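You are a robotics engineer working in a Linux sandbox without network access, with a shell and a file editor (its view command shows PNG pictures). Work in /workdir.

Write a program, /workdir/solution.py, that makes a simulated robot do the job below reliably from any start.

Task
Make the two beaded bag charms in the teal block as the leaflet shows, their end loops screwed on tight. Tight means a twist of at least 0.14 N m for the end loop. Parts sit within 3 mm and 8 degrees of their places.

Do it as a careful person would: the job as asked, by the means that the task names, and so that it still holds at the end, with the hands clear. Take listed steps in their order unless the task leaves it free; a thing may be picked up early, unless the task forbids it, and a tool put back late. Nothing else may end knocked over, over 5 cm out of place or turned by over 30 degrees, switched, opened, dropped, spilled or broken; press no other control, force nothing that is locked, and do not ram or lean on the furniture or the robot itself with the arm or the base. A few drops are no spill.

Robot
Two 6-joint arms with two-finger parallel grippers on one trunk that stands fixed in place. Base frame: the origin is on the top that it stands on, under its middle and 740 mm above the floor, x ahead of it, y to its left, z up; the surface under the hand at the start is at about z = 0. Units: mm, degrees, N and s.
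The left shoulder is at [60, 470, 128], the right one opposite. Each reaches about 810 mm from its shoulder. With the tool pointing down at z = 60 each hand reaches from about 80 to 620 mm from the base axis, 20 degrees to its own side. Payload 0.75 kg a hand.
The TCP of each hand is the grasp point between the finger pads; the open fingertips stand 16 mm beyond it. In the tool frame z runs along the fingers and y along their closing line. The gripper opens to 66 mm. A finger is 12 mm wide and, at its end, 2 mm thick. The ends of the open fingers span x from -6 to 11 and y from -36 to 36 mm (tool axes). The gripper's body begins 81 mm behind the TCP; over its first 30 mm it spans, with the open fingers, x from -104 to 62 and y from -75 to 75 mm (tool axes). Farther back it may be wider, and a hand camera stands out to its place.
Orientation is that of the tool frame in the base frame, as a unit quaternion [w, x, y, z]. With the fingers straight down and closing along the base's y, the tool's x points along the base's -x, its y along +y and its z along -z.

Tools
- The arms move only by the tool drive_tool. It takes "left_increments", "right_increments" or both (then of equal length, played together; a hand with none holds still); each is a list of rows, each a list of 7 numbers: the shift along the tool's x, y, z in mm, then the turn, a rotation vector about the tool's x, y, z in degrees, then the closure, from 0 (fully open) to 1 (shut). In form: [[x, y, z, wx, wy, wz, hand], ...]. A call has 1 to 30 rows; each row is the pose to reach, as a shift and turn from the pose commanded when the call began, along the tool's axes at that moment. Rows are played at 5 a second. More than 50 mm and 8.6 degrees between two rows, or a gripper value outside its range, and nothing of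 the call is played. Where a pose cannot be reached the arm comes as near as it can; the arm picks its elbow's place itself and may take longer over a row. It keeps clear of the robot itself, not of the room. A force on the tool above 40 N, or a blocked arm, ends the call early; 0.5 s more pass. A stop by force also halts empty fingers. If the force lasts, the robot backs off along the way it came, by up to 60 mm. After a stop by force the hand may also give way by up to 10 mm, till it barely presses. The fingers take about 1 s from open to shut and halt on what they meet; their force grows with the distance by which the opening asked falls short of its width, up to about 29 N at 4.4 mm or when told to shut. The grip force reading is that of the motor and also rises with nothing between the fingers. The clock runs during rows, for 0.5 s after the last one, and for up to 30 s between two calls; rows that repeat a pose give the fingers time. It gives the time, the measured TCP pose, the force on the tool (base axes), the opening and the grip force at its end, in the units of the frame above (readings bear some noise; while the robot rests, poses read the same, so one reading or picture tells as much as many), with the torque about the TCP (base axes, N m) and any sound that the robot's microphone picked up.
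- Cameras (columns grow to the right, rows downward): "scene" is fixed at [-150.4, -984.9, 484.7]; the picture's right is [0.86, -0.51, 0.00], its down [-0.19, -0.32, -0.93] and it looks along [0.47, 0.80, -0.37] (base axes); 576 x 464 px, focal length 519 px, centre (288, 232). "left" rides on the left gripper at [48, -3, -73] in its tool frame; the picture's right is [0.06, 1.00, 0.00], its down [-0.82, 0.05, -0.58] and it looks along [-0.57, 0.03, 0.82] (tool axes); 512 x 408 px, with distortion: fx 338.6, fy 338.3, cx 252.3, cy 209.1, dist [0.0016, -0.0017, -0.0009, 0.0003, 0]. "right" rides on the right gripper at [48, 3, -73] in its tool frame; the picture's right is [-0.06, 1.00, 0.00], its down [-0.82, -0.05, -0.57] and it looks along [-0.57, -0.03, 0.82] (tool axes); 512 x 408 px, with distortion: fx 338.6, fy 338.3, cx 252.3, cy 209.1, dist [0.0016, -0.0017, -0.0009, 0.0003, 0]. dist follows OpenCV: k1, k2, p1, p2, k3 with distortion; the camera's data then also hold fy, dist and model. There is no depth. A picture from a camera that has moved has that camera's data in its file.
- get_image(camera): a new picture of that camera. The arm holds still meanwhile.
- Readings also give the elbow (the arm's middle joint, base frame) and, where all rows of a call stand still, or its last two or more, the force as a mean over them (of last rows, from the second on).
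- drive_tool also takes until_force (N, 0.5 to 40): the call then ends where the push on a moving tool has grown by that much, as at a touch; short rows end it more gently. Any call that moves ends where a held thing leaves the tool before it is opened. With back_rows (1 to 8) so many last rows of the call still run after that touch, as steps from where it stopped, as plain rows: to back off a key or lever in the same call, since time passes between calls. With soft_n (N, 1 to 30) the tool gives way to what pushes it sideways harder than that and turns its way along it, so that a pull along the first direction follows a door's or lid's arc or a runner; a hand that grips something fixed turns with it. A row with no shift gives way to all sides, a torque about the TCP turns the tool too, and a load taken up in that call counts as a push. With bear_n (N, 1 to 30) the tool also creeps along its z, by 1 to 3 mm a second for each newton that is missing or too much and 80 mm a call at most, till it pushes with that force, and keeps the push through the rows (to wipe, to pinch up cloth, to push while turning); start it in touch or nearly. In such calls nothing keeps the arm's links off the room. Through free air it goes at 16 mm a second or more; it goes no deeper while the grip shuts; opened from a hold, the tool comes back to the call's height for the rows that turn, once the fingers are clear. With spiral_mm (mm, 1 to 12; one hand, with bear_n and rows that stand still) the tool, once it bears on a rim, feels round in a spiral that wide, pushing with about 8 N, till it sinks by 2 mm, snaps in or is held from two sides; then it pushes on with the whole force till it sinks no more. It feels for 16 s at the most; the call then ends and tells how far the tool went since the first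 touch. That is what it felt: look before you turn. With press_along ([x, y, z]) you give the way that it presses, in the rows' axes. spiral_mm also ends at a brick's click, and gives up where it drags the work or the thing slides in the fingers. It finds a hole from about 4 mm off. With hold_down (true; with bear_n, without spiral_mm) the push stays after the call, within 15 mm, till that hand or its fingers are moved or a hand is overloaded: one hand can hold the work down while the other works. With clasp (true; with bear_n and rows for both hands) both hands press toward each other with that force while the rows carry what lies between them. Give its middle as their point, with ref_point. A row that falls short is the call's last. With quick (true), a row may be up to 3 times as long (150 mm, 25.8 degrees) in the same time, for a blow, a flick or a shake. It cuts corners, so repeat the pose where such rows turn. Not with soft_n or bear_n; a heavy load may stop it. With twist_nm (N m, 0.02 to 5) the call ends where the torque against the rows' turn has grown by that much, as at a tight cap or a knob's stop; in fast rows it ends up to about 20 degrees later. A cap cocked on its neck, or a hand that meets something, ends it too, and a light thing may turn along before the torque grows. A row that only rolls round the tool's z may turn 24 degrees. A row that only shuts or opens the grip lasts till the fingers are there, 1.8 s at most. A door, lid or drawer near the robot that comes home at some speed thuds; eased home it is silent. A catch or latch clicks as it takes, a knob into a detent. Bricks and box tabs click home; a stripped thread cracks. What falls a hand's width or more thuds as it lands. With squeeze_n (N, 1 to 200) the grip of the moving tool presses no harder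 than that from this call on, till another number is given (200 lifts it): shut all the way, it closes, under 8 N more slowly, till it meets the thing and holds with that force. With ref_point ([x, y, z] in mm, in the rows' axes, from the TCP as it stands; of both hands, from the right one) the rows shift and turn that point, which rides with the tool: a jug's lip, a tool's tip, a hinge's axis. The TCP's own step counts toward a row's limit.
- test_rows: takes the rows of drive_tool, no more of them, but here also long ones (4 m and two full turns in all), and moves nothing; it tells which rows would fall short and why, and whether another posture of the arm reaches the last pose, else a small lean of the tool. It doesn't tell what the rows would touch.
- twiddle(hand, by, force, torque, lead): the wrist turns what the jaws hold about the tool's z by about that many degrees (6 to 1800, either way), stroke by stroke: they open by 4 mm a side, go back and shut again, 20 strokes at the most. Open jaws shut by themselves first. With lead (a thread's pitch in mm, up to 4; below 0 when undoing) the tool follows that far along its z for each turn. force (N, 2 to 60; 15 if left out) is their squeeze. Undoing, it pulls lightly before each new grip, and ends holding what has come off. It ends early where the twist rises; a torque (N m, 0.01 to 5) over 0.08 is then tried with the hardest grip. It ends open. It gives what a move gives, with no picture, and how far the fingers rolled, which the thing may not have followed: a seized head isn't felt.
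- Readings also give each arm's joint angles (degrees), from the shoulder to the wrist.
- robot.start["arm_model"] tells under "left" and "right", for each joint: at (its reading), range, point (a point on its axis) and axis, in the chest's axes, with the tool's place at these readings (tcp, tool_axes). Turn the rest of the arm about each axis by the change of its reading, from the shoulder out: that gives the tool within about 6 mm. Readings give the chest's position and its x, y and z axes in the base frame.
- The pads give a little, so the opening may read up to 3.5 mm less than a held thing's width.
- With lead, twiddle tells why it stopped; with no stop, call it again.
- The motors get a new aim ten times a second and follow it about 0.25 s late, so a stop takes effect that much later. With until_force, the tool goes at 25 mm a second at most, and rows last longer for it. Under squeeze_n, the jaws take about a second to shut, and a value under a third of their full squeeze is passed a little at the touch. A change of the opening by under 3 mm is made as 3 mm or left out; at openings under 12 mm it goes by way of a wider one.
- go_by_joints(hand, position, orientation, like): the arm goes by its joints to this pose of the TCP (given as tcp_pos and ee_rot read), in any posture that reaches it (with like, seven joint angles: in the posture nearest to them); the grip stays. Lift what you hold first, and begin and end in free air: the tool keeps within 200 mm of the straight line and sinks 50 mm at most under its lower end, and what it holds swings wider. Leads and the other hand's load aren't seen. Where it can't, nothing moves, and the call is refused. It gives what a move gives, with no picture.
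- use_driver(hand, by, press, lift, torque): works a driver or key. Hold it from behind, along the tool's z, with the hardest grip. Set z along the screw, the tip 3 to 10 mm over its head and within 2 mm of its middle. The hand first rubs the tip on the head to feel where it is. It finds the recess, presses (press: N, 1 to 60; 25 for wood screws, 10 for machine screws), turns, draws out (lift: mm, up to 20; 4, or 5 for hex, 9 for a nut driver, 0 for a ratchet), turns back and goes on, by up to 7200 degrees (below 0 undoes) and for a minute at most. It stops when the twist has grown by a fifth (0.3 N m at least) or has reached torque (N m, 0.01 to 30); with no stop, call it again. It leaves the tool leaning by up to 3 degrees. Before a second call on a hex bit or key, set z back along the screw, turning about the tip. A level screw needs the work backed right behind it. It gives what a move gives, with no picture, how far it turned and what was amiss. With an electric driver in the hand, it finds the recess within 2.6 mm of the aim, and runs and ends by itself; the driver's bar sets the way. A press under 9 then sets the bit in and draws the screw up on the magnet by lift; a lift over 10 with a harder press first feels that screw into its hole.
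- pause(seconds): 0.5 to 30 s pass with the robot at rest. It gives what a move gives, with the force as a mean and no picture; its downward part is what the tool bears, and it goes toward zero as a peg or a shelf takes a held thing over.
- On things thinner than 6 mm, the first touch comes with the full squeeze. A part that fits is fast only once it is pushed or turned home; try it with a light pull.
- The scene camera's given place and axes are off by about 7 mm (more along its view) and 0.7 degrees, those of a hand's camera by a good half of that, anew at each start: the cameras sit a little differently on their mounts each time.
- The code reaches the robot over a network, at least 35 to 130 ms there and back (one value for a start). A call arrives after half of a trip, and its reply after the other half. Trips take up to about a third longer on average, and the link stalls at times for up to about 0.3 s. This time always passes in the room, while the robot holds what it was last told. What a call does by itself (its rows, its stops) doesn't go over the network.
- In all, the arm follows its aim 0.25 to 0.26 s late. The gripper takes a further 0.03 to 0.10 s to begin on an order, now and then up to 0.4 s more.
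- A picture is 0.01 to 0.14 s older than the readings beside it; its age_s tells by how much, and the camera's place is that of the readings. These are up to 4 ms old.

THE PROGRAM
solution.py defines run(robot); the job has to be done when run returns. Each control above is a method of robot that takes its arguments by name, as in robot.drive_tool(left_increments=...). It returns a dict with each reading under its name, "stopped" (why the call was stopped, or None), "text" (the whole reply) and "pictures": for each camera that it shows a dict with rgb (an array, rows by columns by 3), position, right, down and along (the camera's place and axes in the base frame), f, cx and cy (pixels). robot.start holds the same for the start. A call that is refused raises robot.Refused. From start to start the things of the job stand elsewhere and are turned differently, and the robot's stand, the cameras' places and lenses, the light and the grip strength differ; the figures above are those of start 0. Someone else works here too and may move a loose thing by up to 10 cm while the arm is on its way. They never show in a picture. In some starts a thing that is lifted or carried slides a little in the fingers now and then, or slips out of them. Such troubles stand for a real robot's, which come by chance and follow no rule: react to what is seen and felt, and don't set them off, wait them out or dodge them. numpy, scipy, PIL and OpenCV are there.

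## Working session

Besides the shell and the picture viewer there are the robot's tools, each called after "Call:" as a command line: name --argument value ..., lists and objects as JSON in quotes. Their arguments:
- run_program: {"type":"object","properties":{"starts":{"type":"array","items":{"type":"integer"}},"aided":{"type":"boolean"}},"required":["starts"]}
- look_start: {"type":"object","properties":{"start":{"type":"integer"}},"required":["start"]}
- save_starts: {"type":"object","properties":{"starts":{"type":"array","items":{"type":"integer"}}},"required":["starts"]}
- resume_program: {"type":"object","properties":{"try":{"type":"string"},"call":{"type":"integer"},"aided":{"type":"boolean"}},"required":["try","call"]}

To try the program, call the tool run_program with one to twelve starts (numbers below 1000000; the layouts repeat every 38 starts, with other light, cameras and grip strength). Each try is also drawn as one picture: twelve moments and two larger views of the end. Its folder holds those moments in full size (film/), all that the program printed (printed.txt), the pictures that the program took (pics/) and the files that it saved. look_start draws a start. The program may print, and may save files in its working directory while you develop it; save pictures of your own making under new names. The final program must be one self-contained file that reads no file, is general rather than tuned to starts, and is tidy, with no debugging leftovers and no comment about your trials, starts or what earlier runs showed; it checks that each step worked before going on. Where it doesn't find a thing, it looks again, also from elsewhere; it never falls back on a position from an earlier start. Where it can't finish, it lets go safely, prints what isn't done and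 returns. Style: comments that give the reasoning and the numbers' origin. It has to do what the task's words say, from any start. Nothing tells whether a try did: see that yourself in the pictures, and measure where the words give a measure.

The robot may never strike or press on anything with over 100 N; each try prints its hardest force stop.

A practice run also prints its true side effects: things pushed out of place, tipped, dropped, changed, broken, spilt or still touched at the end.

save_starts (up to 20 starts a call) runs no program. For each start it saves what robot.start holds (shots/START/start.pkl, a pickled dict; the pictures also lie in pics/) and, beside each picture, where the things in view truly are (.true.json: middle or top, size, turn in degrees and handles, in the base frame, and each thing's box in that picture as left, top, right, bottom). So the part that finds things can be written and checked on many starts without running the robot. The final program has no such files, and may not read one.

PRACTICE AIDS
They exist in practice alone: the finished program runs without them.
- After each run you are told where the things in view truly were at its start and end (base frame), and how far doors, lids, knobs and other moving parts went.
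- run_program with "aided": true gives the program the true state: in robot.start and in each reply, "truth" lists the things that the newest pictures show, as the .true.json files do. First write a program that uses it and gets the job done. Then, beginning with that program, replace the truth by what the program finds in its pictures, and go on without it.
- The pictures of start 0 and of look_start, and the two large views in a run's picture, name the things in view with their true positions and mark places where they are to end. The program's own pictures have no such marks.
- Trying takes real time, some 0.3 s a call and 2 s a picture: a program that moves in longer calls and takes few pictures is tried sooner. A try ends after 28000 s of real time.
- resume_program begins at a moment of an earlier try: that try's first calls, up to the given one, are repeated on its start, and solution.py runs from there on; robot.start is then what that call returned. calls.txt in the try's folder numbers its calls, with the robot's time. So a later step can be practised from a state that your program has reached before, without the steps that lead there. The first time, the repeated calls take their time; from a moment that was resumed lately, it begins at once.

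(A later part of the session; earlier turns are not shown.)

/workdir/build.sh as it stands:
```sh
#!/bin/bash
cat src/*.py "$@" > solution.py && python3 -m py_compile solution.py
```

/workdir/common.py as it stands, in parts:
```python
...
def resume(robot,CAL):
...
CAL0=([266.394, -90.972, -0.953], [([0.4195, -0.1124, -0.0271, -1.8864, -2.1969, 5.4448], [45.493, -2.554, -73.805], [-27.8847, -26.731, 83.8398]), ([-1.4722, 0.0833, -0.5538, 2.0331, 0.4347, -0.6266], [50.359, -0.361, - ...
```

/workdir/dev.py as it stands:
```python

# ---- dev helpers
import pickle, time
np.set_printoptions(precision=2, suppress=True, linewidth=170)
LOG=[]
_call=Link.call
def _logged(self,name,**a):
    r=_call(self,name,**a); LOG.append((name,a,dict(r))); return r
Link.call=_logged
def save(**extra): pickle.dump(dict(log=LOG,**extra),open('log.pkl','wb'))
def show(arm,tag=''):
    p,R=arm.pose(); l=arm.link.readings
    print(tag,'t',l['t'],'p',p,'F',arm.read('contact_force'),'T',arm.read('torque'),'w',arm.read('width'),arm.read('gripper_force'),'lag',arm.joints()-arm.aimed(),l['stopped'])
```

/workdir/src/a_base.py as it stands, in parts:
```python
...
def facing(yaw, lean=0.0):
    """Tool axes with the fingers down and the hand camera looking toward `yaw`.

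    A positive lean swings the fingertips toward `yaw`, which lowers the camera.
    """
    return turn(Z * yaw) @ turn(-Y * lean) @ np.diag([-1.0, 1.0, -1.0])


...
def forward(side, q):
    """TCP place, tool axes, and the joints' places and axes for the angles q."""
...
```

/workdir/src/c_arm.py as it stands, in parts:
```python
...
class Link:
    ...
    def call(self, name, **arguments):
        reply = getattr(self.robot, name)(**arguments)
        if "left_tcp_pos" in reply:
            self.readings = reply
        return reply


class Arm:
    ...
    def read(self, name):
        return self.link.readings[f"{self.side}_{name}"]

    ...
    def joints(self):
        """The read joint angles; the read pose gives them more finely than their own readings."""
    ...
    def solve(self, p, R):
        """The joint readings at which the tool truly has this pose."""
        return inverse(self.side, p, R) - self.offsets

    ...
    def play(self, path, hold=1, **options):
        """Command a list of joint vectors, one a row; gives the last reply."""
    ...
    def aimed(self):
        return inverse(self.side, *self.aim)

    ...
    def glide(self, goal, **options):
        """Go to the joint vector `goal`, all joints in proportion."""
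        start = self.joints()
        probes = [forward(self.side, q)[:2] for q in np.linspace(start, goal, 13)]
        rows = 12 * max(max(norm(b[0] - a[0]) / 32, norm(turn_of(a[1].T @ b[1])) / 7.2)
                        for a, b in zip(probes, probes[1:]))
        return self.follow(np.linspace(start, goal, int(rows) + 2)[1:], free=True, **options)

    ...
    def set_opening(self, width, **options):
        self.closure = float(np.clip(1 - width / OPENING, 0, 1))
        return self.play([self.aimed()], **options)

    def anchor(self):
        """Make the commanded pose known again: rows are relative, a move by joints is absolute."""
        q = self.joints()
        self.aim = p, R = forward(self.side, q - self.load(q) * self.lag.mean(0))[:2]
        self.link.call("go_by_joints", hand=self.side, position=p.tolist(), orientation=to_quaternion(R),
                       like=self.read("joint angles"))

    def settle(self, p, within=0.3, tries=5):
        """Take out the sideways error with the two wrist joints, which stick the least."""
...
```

View /workdir/tmp/m.png

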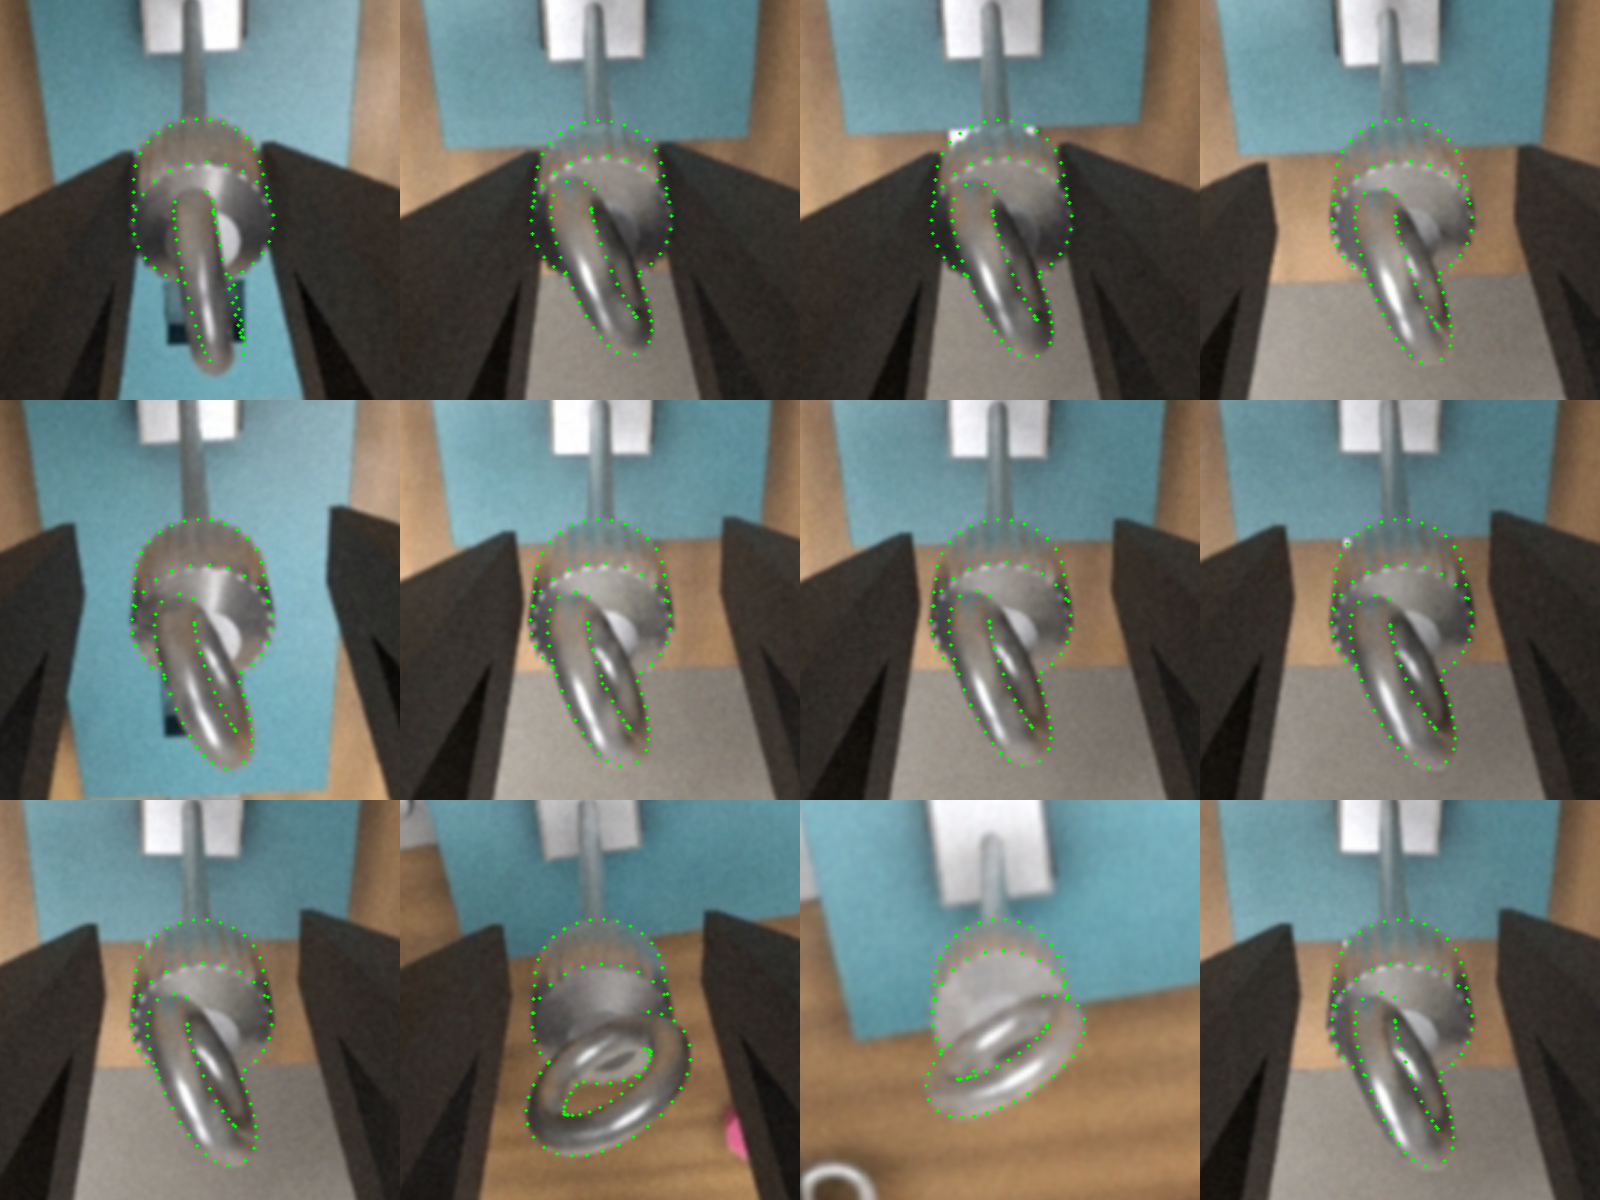

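```bash
cd /workdir && cat > e9.py <<'EOF'
def tr(arm):
    r=arm.link.call('get_image',camera=arm.side); print('   truth',[(t['name'],t['centre'],t['yaw'],t['tilt']) for t in (r['truth']['things'] if isinstance(r['truth'],dict) else r['truth']) if t['centre'][2]>40 and t['centre'][2]<130 and t['centre'][1]<0])
def run(robot):
    link,arms,b=resume(robot,CAL0); L,arm=arms
    try:
        arm.anchor(); tr(arm)
        c=np.array([266,-132.4,123.5]); R=facing(90)
        arm.set_opening(30)
        arm.glide(arm.solve(c-R[:,0]*1,R)); arm.settle(c-R[:,0]*1)
        q=arm.aimed(); e=np.eye(6)[5]
        for s in range(12):
            arm.set_opening(0); w=arm.read('width'); T=[]
            for k in range(1,7):
                r=link.call('drive_tool',right_increments=[[0,0,0,0,0,a,1] for a in (7.5,15,22.5,30)],twist_nm=0.12); T.append((arm.read('torque')[2],arm.read('width')))
                if r['stopped']: break
            print(s,w,T,r['stopped']); tr(arm)
            if r['stopped']: break
            arm.aim=forward('right',q+e*180)[:2]; arm.set_opening(28); arm.play([q+e*a for a in np.linspace(157.5,0,8)])
        for k in range(8):
            r=link.call('drive_tool',right_increments=[[0,0,0,0,0,2,1]]*3); print(arm.read('torque'),arm.read('width'),arm.joints()[5],[l for l in link.readings['text'].split('\n') if not l.startswith(('left_','right','chest','t:'))]); tr(arm)
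        link.call('drive_tool',right_increments=[[0,0,0,0,0,0,0.5]]*2); tr(arm)
    finally:
        save(cal=[(a.offsets,a.mount) for a in arms],block=b)
EOF
./build.sh dev.py common.py e9.py
```

```text
(no output)
```

Call:
resume_program --try "011_start0" --call 144 --aided true

```text
start 0: the program ran to its end; ended at 318 s after 120 calls; force stops 0; side effects: none; picture: runs/014_start0/film.png
truly, at the start (base frame, mm): charm bar middle [219.0, 107.0, 49.0], turned -88.0 degrees; round bead middle [173.0, -36.0, 9.0], turned -100.0 degrees; long bead middle [278.0, 166.0, 10.0], turned -123.0 degrees; flat bead middle [361.0, -310.0, 5.0], turned -46.0 degrees; faceted bead middle [369.0, -97.0, 8.0], turned -19.0 degrees; charm bar middle [392.0, -177.0, 49.0], turned -47.0 degrees; faceted bead middle [277.0, -346.0, 8.0], turned 76.0 degrees; flat bead middle [164.0, 125.0, 5.0], turned -96.0 degrees; round bead middle [223.0, 203.0, 9.0], turned -134.0 degrees; long bead middle [85.0, -139.0, 10.0], turned -104.0 degrees; end loop middle [340.0, -186.0, 8.0], turned -139.0 degrees; end loop middle [242.0, -265.0, 8.0], turned -22.0 degrees; leaflet middle [543.0, -41.0, 133.0], turned -95.0 degrees; bead pattern card middle [490.0, -496.0, 133.0], turned -66.0 degrees; round stone middle [270.0, 505.0, 8.0], turned -90.0 degrees
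truly, at the end (base frame, mm): charm bar middle [219.0, 107.0, 49.0], turned -88.0 degrees; round bead middle [173.0, -36.0, 9.0], turned -100.0 degrees; long bead middle [278.0, 166.0, 10.0], turned -123.0 degrees; flat bead middle [361.0, -310.0, 5.0], turned -46.0 degrees; faceted bead middle [369.0, -97.0, 8.0], turned -19.0 degrees; charm bar middle [260.0, -132.0, 63.0], turned -92.0 degrees; faceted bead middle [277.0, -346.0, 8.0], turned 76.0 degrees; flat bead middle [164.0, 125.0, 5.0], turned -96.0 degrees; round bead middle [223.0, 203.0, 9.0], turned -134.0 degrees; long bead middle [85.0, -139.0, 10.0], turned -104.0 degrees; end loop middle [340.0, -186.0, 8.0], turned -139.0 degrees; end loop middle [260.0, -133.0, 121.0], turned -69.0 degrees; leaflet middle [543.0, -41.0, 133.0], turned -95.0 degrees; round stone middle [270.0, 505.0, 8.0], turned -90.0 degrees; oval stone middle [205.0, 510.0, 8.0], turned -65.0 degrees; bead pattern card middle [490.0, -496.0, 133.0], turned -66.0 degrees
one
   truth [('charm bar', [259.0, -132.0, 64.0], -90.0, 1), ('end loop', [259.0, -132.0, 123.0], -66.0, 1)]
4 14.2 [(0.01, 14.2), (-0.01, 14.2), (0.04, 14.2), (0.02, 14.2), (0.01, 14.2), (0.01, 14.2)] None
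   truth [('charm bar', [259.0, -132.0, 64.0], -90.0, 1), ('end loop', [259.0, -131.0, 122.0], 114.0, 1)]
5 14.2 [(0.02, 14.2), (-0.03, 14.2), (0.03, 14.2), (0.07, 14.2), (0.04, 14.2), (0.01, 14.2)] None
   truth [('charm bar', [259.0, -132.0, 64.0], -90.0, 1), ('end loop', [259.0, -132.0, 122.0], -66.0, 1)]
6 14.2 [(0.02, 14.2), (0.02, 14.2), (0.05, 14.2), (-0.01, 14.2), (0.02, 14.2), (-0.04, 14.2)] None
   truth [('charm bar', [259.0, -132.0, 64.0], -90.0, 1), ('end loop', [258.0, -131.0, 122.0], 114.0, 1)]
7 14.2 [(-0.02, 14.2), (0.03, 14.2), (0.0, 14.2), (0.03, 14.2), (0.03, 14.2), (0.18, 14.2)] None
   truth [('charm bar', [259.0, -132.0, 64.0], -93.0, 1), ('end loop', [259.0, -132.0, 121.0], -65.0, 1)]
8 14.2 [(-0.01, 14.5)] stopped in row 3 (right hand): the torque grew by the amount asked; the commanded pose is now the measured one
   truth [('charm bar', [259.0, -132.0, 64.0], -91.0, 0), ('end loop', [260.0, -132.0, 121.0], -68.0, 0)]
[0.17, -0.09, 0.03] 14.5 -20.81491360704424 []
   truth [('charm bar', [260.0, -132.0, 64.0], -93.0, 0), ('end loop', [260.0, -132.0, 121.0], -70.0, 0)]
[0.22, -0.08, 0.2] 14.5 -20.248239595686865 []
   truth [('charm bar', [260.0, -132.0, 64.0], -93.0, 0), ('end loop', [260.0, -132.0, 121.0], -71.0, 0)]
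[0.09, -0.01, 0.24] 14.5 -18.08056823094809 []
   truth [('charm bar', [260.0, -132.0, 64.0], -93.0, 0), ('end loop', [260.0, -132.0, 121.0], -71.0, 0)]
[0.01, -0.15, 0.28] 14.5 -16.642733803382406 []
   truth [('charm bar', [260.0, -132.0, 63.0], -93.0, 0), ('end loop', [260.0, -132.0, 121.0], -71.0, 0)]
[0.09, -0.06, 0.26] 14.8 -14.219160239687731 []
   truth [('charm bar', [260.0, -132.0, 63.0], -93.0, 1), ('end loop', [261.0, -132.0, 121.0], -71.0, 1)]
[0.11, -0.05, 0.16] 14.8 -12.117893662318922 []
   truth [('charm bar', [260.0, -132.0, 63.0], -93.0, 1), ('end loop', [261.0, -132.0, 121.0], -71.0, 1)]
[-0.02, -0.19, 0.24] 14.8 -10.413565444197099 []
   truth [('charm bar', [260.0, -131.0, 63.0], -93.0, 1), ('end loop', [261.0, -132.0, 121.0], -71.0, 1)]
[-0.12, 0.08, 0.1] 14.8 -7.281218931498778 []
   truth [('charm bar', [260.0, -131.0, 63.0], -93.0, 1), ('end loop', [261.0, -131.0, 121.0], -70.0, 1)]
   truth [('charm bar', [260.0, -132.0, 63.0], -92.0, 0), ('end loop', [260.0, -133.0, 121.0], -69.0, 0)]
```

```bash
cd /workdir && cat runs/014_start0/printed.txt | head -70
```

```text
   truth [('charm bar', [260.0, -133.0, 63.0], -90.0, 1), ('end loop', [260.0, -133.0, 125.0], -66.0, 7)]
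   settle [-0.93 -0.22] [0.2  0.19] [-0.01 -0.11  0.12  0.35 -0.09 -0.11]
   settle [ 0.15 -0.57] [-0.13  0.12] [ 0.03  0.04 -0.06 -0.46  0.14  0.  ]
   settle [-0.91  0.28] [0.28 0.07] [-0.05  0.02  0.02  0.4   0.09 -0.  ]
0 14.2 [(-0.01, 14.2), (0.06, 14.2), (-0.01, 14.2), (0.03, 14.2), (-0.01, 14.2), (0.0, 14.2)] None
   truth [('charm bar', [259.0, -132.0, 64.0], -90.0, 1), ('end loop', [258.0, -130.0, 124.0], 114.0, 1)]
1 14.2 [(0.03, 14.2), (0.05, 14.2), (0.04, 14.2), (0.07, 14.2), (0.05, 14.2), (0.0, 14.2)] None
   truth [('charm bar', [259.0, -132.0, 64.0], -90.0, 1), ('end loop', [259.0, -132.0, 124.0], -66.0, 1)]
2 14.2 [(0.01, 14.2), (0.02, 14.2), (0.03, 14.2), (0.01, 14.2), (0.05, 14.2), (-0.02, 14.2)] None
   truth [('charm bar', [259.0, -132.0, 64.0], -90.0, 1), ('end loop', [259.0, -130.0, 123.0], 114.0, 1)]
3 14.2 [(0.01, 14.2), (0.01, 14.2), (0.0, 14.2), (0.05, 14.2), (0.02, 14.2), (-0.01, 14.2)] None
   truth [('charm bar', [259.0, -132.0, 64.0], -90.0, 1), ('end loop', [259.0, -132.0, 123.0], -66.0, 1)]
4 14.2 [(0.01, 14.2), (-0.01, 14.2), (0.04, 14.2), (0.02, 14.2), (0.01, 14.2), (0.01, 14.2)] None
   truth [('charm bar', [259.0, -132.0, 64.0], -90.0, 1), ('end loop', [259.0, -131.0, 122.0], 114.0, 1)]
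5 14.2 [(0.02, 14.2), (-0.03, 14.2), (0.03, 14.2), (0.07, 14.2), (0.04, 14.2), (0.01, 14.2)] None
   truth [('charm bar', [259.0, -132.0, 64.0], -90.0, 1), ('end loop', [259.0, -132.0, 122.0], -66.0, 1)]
6 14.2 [(0.02, 14.2), (0.02, 14.2), (0.05, 14.2), (-0.01, 14.2), (0.02, 14.2), (-0.04, 14.2)] None
   truth [('charm bar', [259.0, -132.0, 64.0], -90.0, 1), ('end loop', [258.0, -131.0, 122.0], 114.0, 1)]
7 14.2 [(-0.02, 14.2), (0.03, 14.2), (0.0, 14.2), (0.03, 14.2), (0.03, 14.2), (0.18, 14.2)] None
   truth [('charm bar', [259.0, -132.0, 64.0], -93.0, 1), ('end loop', [259.0, -132.0, 121.0], -65.0, 1)]
8 14.2 [(-0.01, 14.5)] stopped in row 3 (right hand): the torque grew by the amount asked; the commanded pose is now the measured one
   truth [('charm bar', [259.0, -132.0, 64.0], -91.0, 0), ('end loop', [260.0, -132.0, 121.0], -68.0, 0)]
[0.17, -0.09, 0.03] 14.5 -20.81491360704424 []
   truth [('charm bar', [260.0, -132.0, 64.0], -93.0, 0), ('end loop', [260.0, -132.0, 121.0], -70.0, 0)]
[0.22, -0.08, 0.2] 14.5 -20.248239595686865 []
   truth [('charm bar', [260.0, -132.0, 64.0], -93.0, 0), ('end loop', [260.0, -132.0, 121.0], -71.0, 0)]
[0.09, -0.01, 0.24] 14.5 -18.08056823094809 []
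   truth [('charm bar', [260.0, -132.0, 64.0], -93.0, 0), ('end loop', [260.0, -132.0, 121.0], -71.0, 0)]
[0.01, -0.15, 0.28] 14.5 -16.642733803382406 []
   truth [('charm bar', [260.0, -132.0, 63.0], -93.0, 0), ('end loop', [260.0, -132.0, 121.0], -71.0, 0)]
[0.09, -0.06, 0.26] 14.8 -14.219160239687731 []
   truth [('charm bar', [260.0, -132.0, 63.0], -93.0, 1), ('end loop', [261.0, -132.0, 121.0], -71.0, 1)]
[0.11, -0.05, 0.16] 14.8 -12.117893662318922 []
   truth [('charm bar', [260.0, -132.0, 63.0], -93.0, 1), ('end loop', [261.0, -132.0, 121.0], -71.0, 1)]
[-0.02, -0.19, 0.24] 14.8 -10.413565444197099 []
   truth [('charm bar', [260.0, -131.0, 63.0], -93.0, 1), ('end loop', [261.0, -132.0, 121.0], -71.0, 1)]
[-0.12, 0.08, 0.1] 14.8 -7.281218931498778 []
   truth [('charm bar', [260.0, -131.0, 63.0], -93.0, 1), ('end loop', [261.0, -131.0, 121.0], -70.0, 1)]
   truth [('charm bar', [260.0, -132.0, 63.0], -92.0, 0), ('end loop', [260.0, -133.0, 121.0], -69.0, 0)]
```

```bash
cd /workdir; ls; wc -l src/*.py *.py
```

```text
__pycache__
a1.py
a10.py
a11.py
a12.py
a13.py
a2.py
a3.py
a4.py
a5.py
a6.py
a7.py
a8.py
a9.py
ana.py
build.sh
common.py
dev.py
e1.py
e2.py
e3.py
e4.py
e5.py
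e6.py
e7.py
e8.py
e9.py
lib0.py
mont.py
off.py
pics
runs
shots
solution.py
src
start0
tmp
   104 src/a_base.py
   193 src/b_view.py
   204 src/c_arm.py
   179 src/d_parts.py
    31 a1.py
    29 a10.py
     6 a11.py
    14 a12.py
    11 a13.py
    48 a2.py
    20 a3.py
    14 a4.py
    16 a5.py
    41 a6.py
    20 a7.py
    26 a8.py
     8 a9.py
    72 ana.py
    44 common.py
    13 dev.py
    18 e1.py
    24 e2.py
    62 e3.py
    35 e4.py
    34 e5.py
    29 e6.py
    24 e7.py
    16 e8.py
    23 e9.py
    41 lib0.py
    15 mont.py
    29 off.py
   760 solution.py
  2203 total
```

```bash
cd /workdir; cat src/a_base.py src/b_view.py
```

```text
import itertools

import cv2
import numpy as np
from scipy import ndimage
from scipy.optimize import least_squares

# ---------------------------------------------------------------- geometry

X, Y, Z = np.eye(3)


def turn(vector):
    """Rotation matrix of a rotation vector in degrees."""
    return cv2.Rodrigues(np.radians(np.asarray(vector, float)))[0]


def turn_of(R):
    """Rotation vector in degrees of a rotation matrix (exact for tiny turns too)."""
    skew = np.array([R[2, 1] - R[1, 2], R[0, 2] - R[2, 0], R[1, 0] - R[0, 1]]) / 2
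    sin, cos = np.linalg.norm(skew), (np.trace(R) - 1) / 2
    if cos < -0.9:
        return np.degrees(cv2.Rodrigues(R)[0].ravel())
    return np.degrees(skew * (np.arctan2(sin, cos) / sin if sin > 1e-9 else 1))


def unit(v):
    return v / np.maximum(np.linalg.norm(v, axis=-1, keepdims=True), 1e-9)


def norm(v):
    return float(np.linalg.norm(v))


def wrap(angle, period=360):
    return (angle + period / 2) % period - period / 2


def bearing(v):
    return float(np.degrees(np.arctan2(v[1], v[0])))


def heading(angle):
    return turn(Z * angle)[:, 0]


def at_height(p, z):
    return np.array([p[0], p[1], z], float)


def facing(yaw, lean=0.0):
    """Tool axes with the fingers down and the hand camera looking toward `yaw`.

    A positive lean swings the fingertips toward `yaw`, which lowers the camera.
    """
    return turn(Z * yaw) @ turn(-Y * lean) @ np.diag([-1.0, 1.0, -1.0])


# -------------------------------------------------------------- kinematics

# Link lengths and joint ranges are those of robot.start["arm_model"], turned
# back to zero angles. The left arm reads its three roll joints mirrored.
SHOULDER = {"left": np.array([60.0, 470, 128]), "right": np.array([60.0, -470, 128])}
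MIRROR = {"left": np.array([-1, 1, 1, -1, 1, -1]), "right": np.ones(6)}
AXES = np.array([Z, Y, Y, Z, Y, Z])
LINKS = np.array([[0, 0, 0], [0, 0, 0], [59.55, 0, 300], [0, 0, 0], [0, 0, 300], [0, 0, 0]])
HAND_LENGTH = 199.8
# Kept inside the true ranges, and clear of the stretched elbow and the straight
# wrist, where small steps of the tool need large steps of the joints.
LOWEST = np.array([-170, -95, 24, -150, 14, -168])
HIGHEST = np.array([170, 66, 168, 150, 122, 168])


def forward(side, q):
    """TCP place, tool axes, and the joints' places and axes for the angles q."""
    p, R, places, axes = SHOULDER[side], np.eye(3), [], []
    for link, axis, angle in zip(LINKS, AXES, q):
        p = p + R @ link
        places.append(p)
        axes.append(R @ axis)
        R = R @ turn(axis * angle)
    return p + R[:, 2] * HAND_LENGTH, R, np.array(places), np.array(axes)


def jacobian(side, q):
    """Shift (mm) and turn (degrees) of the TCP for a degree of each joint."""
    p, _, places, axes = forward(side, q)
    return np.vstack([np.radians(np.cross(axes, p - places)).T, axes.T])


def inverse(side, p, R):
    """Joint angles with the elbow up; a pose too far away gives the stretched arm."""
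    wrist = p - R[:, 2] * HAND_LENGTH - SHOULDER[side]
    upper, fore, far = norm(LINKS[2]), norm(LINKS[4]), norm(wrist)
    slope = np.arctan2(norm(wrist[:2]), wrist[2])

    def corner(a, b):
        return np.arccos(np.clip((a * a + far * far - b * b) / (2 * a * far), -1, 1))

    shoulder = np.degrees(slope - corner(upper, fore) - np.arctan2(LINKS[2][0], LINKS[2][2]))
    forearm = np.degrees(slope + corner(fore, upper))
    W = (turn(Z * bearing(wrist)) @ turn(Y * forearm)).T @ R
    return np.array([bearing(wrist), shoulder, forearm - shoulder, bearing(W[:2, 2]),
                     np.degrees(np.arccos(np.clip(W[2, 2], -1, 1))), bearing([-W[2, 0], W[2, 1]])])


# ---------------------------------------------------------------- pictures

def sample(image, points):
    points = np.asarray(points, np.float32)
    flat = points.reshape(-1, points.shape[-2], 2)
    values = cv2.remap(image, flat[..., 0], flat[..., 1], cv2.INTER_LINEAR, borderMode=cv2.BORDER_REPLICATE)
    return values.reshape(points.shape[:-1] + image.shape[2:])


class View:
    """An undistorted picture, with the place and axes of the camera that took it."""

    def __init__(self, picture, q=None):
        self.focal = np.array([picture["f"], picture.get("fy", picture["f"])])
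        self.centre = np.array([picture["cx"], picture["cy"]])
        K = np.diag([*self.focal, 1.0])
        K[:2, 2] = self.centre
        self.size = np.array(picture["rgb"].shape[1::-1])
        maps = cv2.initUndistortRectifyMap(K, np.array(picture.get("dist", np.zeros(5))), None, K,
                                           tuple(self.size), cv2.CV_32FC2)[0]
        self.rgb = cv2.GaussianBlur(sample(picture["rgb"].astype(np.float32), maps), (0, 0), 0.6)
        self.place = np.array(picture["position"], float)
        u, _, vt = np.linalg.svd(np.column_stack([picture[k] for k in ("right", "down", "along")]))
        self.axes = u @ vt
        self.q = q

    def project(self, points, pose=None):
        place, axes = pose or (self.place, self.axes)
        local = (np.asarray(points, float) - place) @ axes
        return self.centre + self.focal * local[..., :2] / np.maximum(local[..., 2:], 1.0)

    def ray(self, pixels):
        flat = (np.asarray(pixels, float) - self.centre) / self.focal
        return np.concatenate([flat, np.ones_like(flat[..., :1])], -1) @ self.axes.T

    def on_level(self, pixels, z):
        """Where the pixels' rays meet the level plane at height z."""
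        ray = self.ray(pixels)
        return self.place + ray * (z - self.place[2]) / np.minimum(ray[..., 2:], -0.02)

    def scale(self, point):
        """Pixels per millimetre at a point."""
        return self.focal[0] / max((point - self.place) @ self.axes[:, 2], 1.0)

    def shows(self, pixels, margin=3):
        return np.all((pixels >= margin) & (pixels < self.size - margin), axis=-1)

    def moved(self, x):
        """The camera's pose after a shift x[:3] and a turn x[3:] in its own axes."""
        return self.place + self.axes @ x[:3], self.axes @ turn(x[3:6])

    def profiles(self, pixels, normals, offsets):
        """Colours along each normal, averaged a little along the edge."""
        along = normals[:, ::-1] * [1, -1]
        return np.mean([sample(self.rgb, (pixels + k * along)[:, None] + offsets[:, None] * normals[:, None])
                        for k in (-1.2, 0, 1.2)], axis=0)


def peak(score, offsets):
    """Place (between the samples) and height of each row's greatest score."""
    rows, i = np.arange(len(score)), np.clip(score.argmax(1), 1, score.shape[1] - 2)
    before, top, after = score[rows, i - 1], score[rows, i], score[rows, i + 1]
    shift = np.clip(0.5 * (before - after) / np.minimum(before - 2 * top + after, -1e-6), -1, 1)
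    inner = (top >= before) & (top >= after)
    return offsets[i] + shift * (offsets[1] - offsets[0]), np.where(inner, top, 0)


def robust_fit(residuals, x, prior, noise, rounds=4):
    """Gauss-Newton fit that discounts outliers; prior(x) is in units of its own spread.

    Gives the parameters and the information that the residuals alone hold on them.
    """
    steps = np.eye(len(x)) * 1e-3
    for _ in range(rounds):
        r, s = residuals(x) / noise, prior(x)
        J = np.column_stack([residuals(x + d) / noise - r for d in steps]) * 1e3
        S = np.column_stack([prior(x + d) - s for d in steps]) * 1e3
        weighted = J.T / (1 + (r / 2) ** 2)
        x = x - np.linalg.solve(weighted @ J + S.T @ S, weighted @ r + S.T @ s)
    return x, weighted @ J


# --------------------------------------------------------------- the block

# Measured from many hand-camera views, with the beads' known places as the scale.
BLOCK_HALF = np.array([35.0, 75.0])
BLOCK_TOP = 24.0
SOCKET_HALF = 10.5
SOCKET_Y = {"left": 42.0, "right": -42.0}


def rectangle(centre, half, spacing):
    """Points round a level rectangle at the block's top, and their outward normals."""
    points, normals = [], []
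    for axis, sign in itertools.product((0, 1), (1, -1)):
        length = half[1 - axis] - 2
        for t in np.linspace(-length, length, int(2 * length / spacing) + 1):
            normal = np.eye(3)[axis] * sign
            points.append(at_height(centre, BLOCK_TOP) + normal * half[axis] + np.eye(3)[1 - axis] * t)
            normals.append(normal)
    return np.array(points), np.array(normals)


def tealness(rgb):
    return np.clip(((rgb[..., 1] + rgb[..., 2]) / 2 - rgb[..., 0]) / (rgb[..., 1] + 8) / 0.15, 0, 1)


def rough_block(view):
    """Middle and yaw of the teal patch that has the block's size, or None."""
    r, g, b = np.moveaxis(view.rgb, -1, 0)
    teal = (tealness(view.rgb) > 0.6) & (np.abs(g - b) < 0.3 * g) & (g > 35)
    labels, count = ndimage.label(ndimage.binary_opening(teal, iterations=2))
    for i in np.argsort(-np.bincount(labels.ravel())[1:])[:3] + 1:
        patch = labels == i
        patch &= g > 0.6 * np.median(g[patch])          # the top without the darker sides
        pixels = np.argwhere(patch)[:, ::-1]
        middle, size, angle = cv2.minAreaRect(view.on_level(pixels, BLOCK_TOP)[:, :2].astype(np.float32))
        if view.shows(pixels).all() and np.all(np.abs(np.sort(size) / (2 * BLOCK_HALF) - 1) < 0.22):
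            return np.array([*middle, wrap(angle + (90 if size[0] > size[1] else 0), 180)])
    return None


def block_points(block, local):
    return np.asarray(local, float) @ turn(Z * block[2]).T + at_height(block, 0)


def fit_block(view, block, empty, reaches, slack):
    """Move the view's camera until the block's top edges match the picture.

    `empty` names the sockets without a bar, `reaches` are the search widths in
    pixels, and `slack` tells how far the camera may be off (mm, degrees). Gives
    the information on the camera's pose, or None if too few edges agree.
    """
    outlines = [rectangle((0, 0), BLOCK_HALF, 3.0)]
    for name in empty:
        points, normals = rectangle((0, SOCKET_Y[name]), (SOCKET_HALF, SOCKET_HALF), 2.0)
        outlines.append((points, -normals))
    points = block_points(block, np.vstack([o[0] for o in outlines]))
    outward = np.vstack([o[1] for o in outlines]) @ turn(Z * block[2]).T
    middle = (at_height(block, BLOCK_TOP) - view.place) @ view.axes

    def prior(x):
        return x / np.repeat(slack, 3)

    x = np.zeros(6)
    for reach in reaches:
        pose = view.moved(x)
        pixels = view.project(points, pose)
        normals = unit(view.project(points + np.cross(outward, Z), pose) - pixels)[:, ::-1] * [1, -1]
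        normals *= np.sign(np.sum((view.project(points + outward, pose) - pixels) * normals, 1))[:, None]
        offsets = np.arange(-reach - 2.5, reach + 2.6, 0.5)
        colours = view.profiles(pixels, normals, offsets)
        # Leaving the teal top, green and blue drop: onto the wood, a side, or into a socket.
        drop = (colours[:, 3:-7] - colours[:, 7:-3]) @ [-0.3, 0.4, 1.0]
        shift, strength = peak(drop * tealness(colours[:, :-10]), offsets[5:-5])
        good = (strength > 6) & view.shows(pixels)
        if good.sum() < 25:
            return None
        edges = (pixels + shift[:, None] * normals)[good]

        def residuals(x):
            return np.sum((view.project(points[good], view.moved(x)) - edges) * normals[good], 1)

        x, information = robust_fit(residuals, x, prior, max(0.3, reach / 8))
    agree = np.sum(np.abs(residuals(x)) < 0.8)
    if agree < 25 or agree < 0.55 * good.sum():
        return None
    view.place, view.axes = view.moved(x)
    return information


# ----------------------------------------------------------- the fingertips

# The end of a finger's pad runs from x = -1.6 to 8.9 mm at z = 16 mm (tool axes):
# both fingers' corners triangulated, and averaged over many camera mountings.
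TIP_Z, TIP_NEAR, TIP_FAR = 16.0, 8.9, -1.6
PAD_X = (TIP_NEAR + TIP_FAR) / 2


def see_fingertips(views):
    """Innermost column and top row of each open finger, from views with changing backgrounds."""
    grey = np.percentile([v.rgb.max(2) for v in views], 75, axis=0).astype(np.float32)
    fine, found = 4, []
    for columns, inward in ((slice(80, 200), 1), (slice(320, 440), -1)):
        window = cv2.resize(grey[90:215, columns], None, fx=fine, fy=fine)
        dark = window < np.mean(np.percentile(window, [4, 60]))
        labels = ndimage.label(ndimage.binary_opening(dark))[0]
        rows, cols = np.nonzero(labels == np.bincount(labels[labels > 0]).argmax())
        inner = cols.max() + 1 if inward > 0 else cols.min()
        found += [columns.start + inner / fine - 0.5, 90 + rows.min() / fine - 0.5]
    return np.array(found)
```

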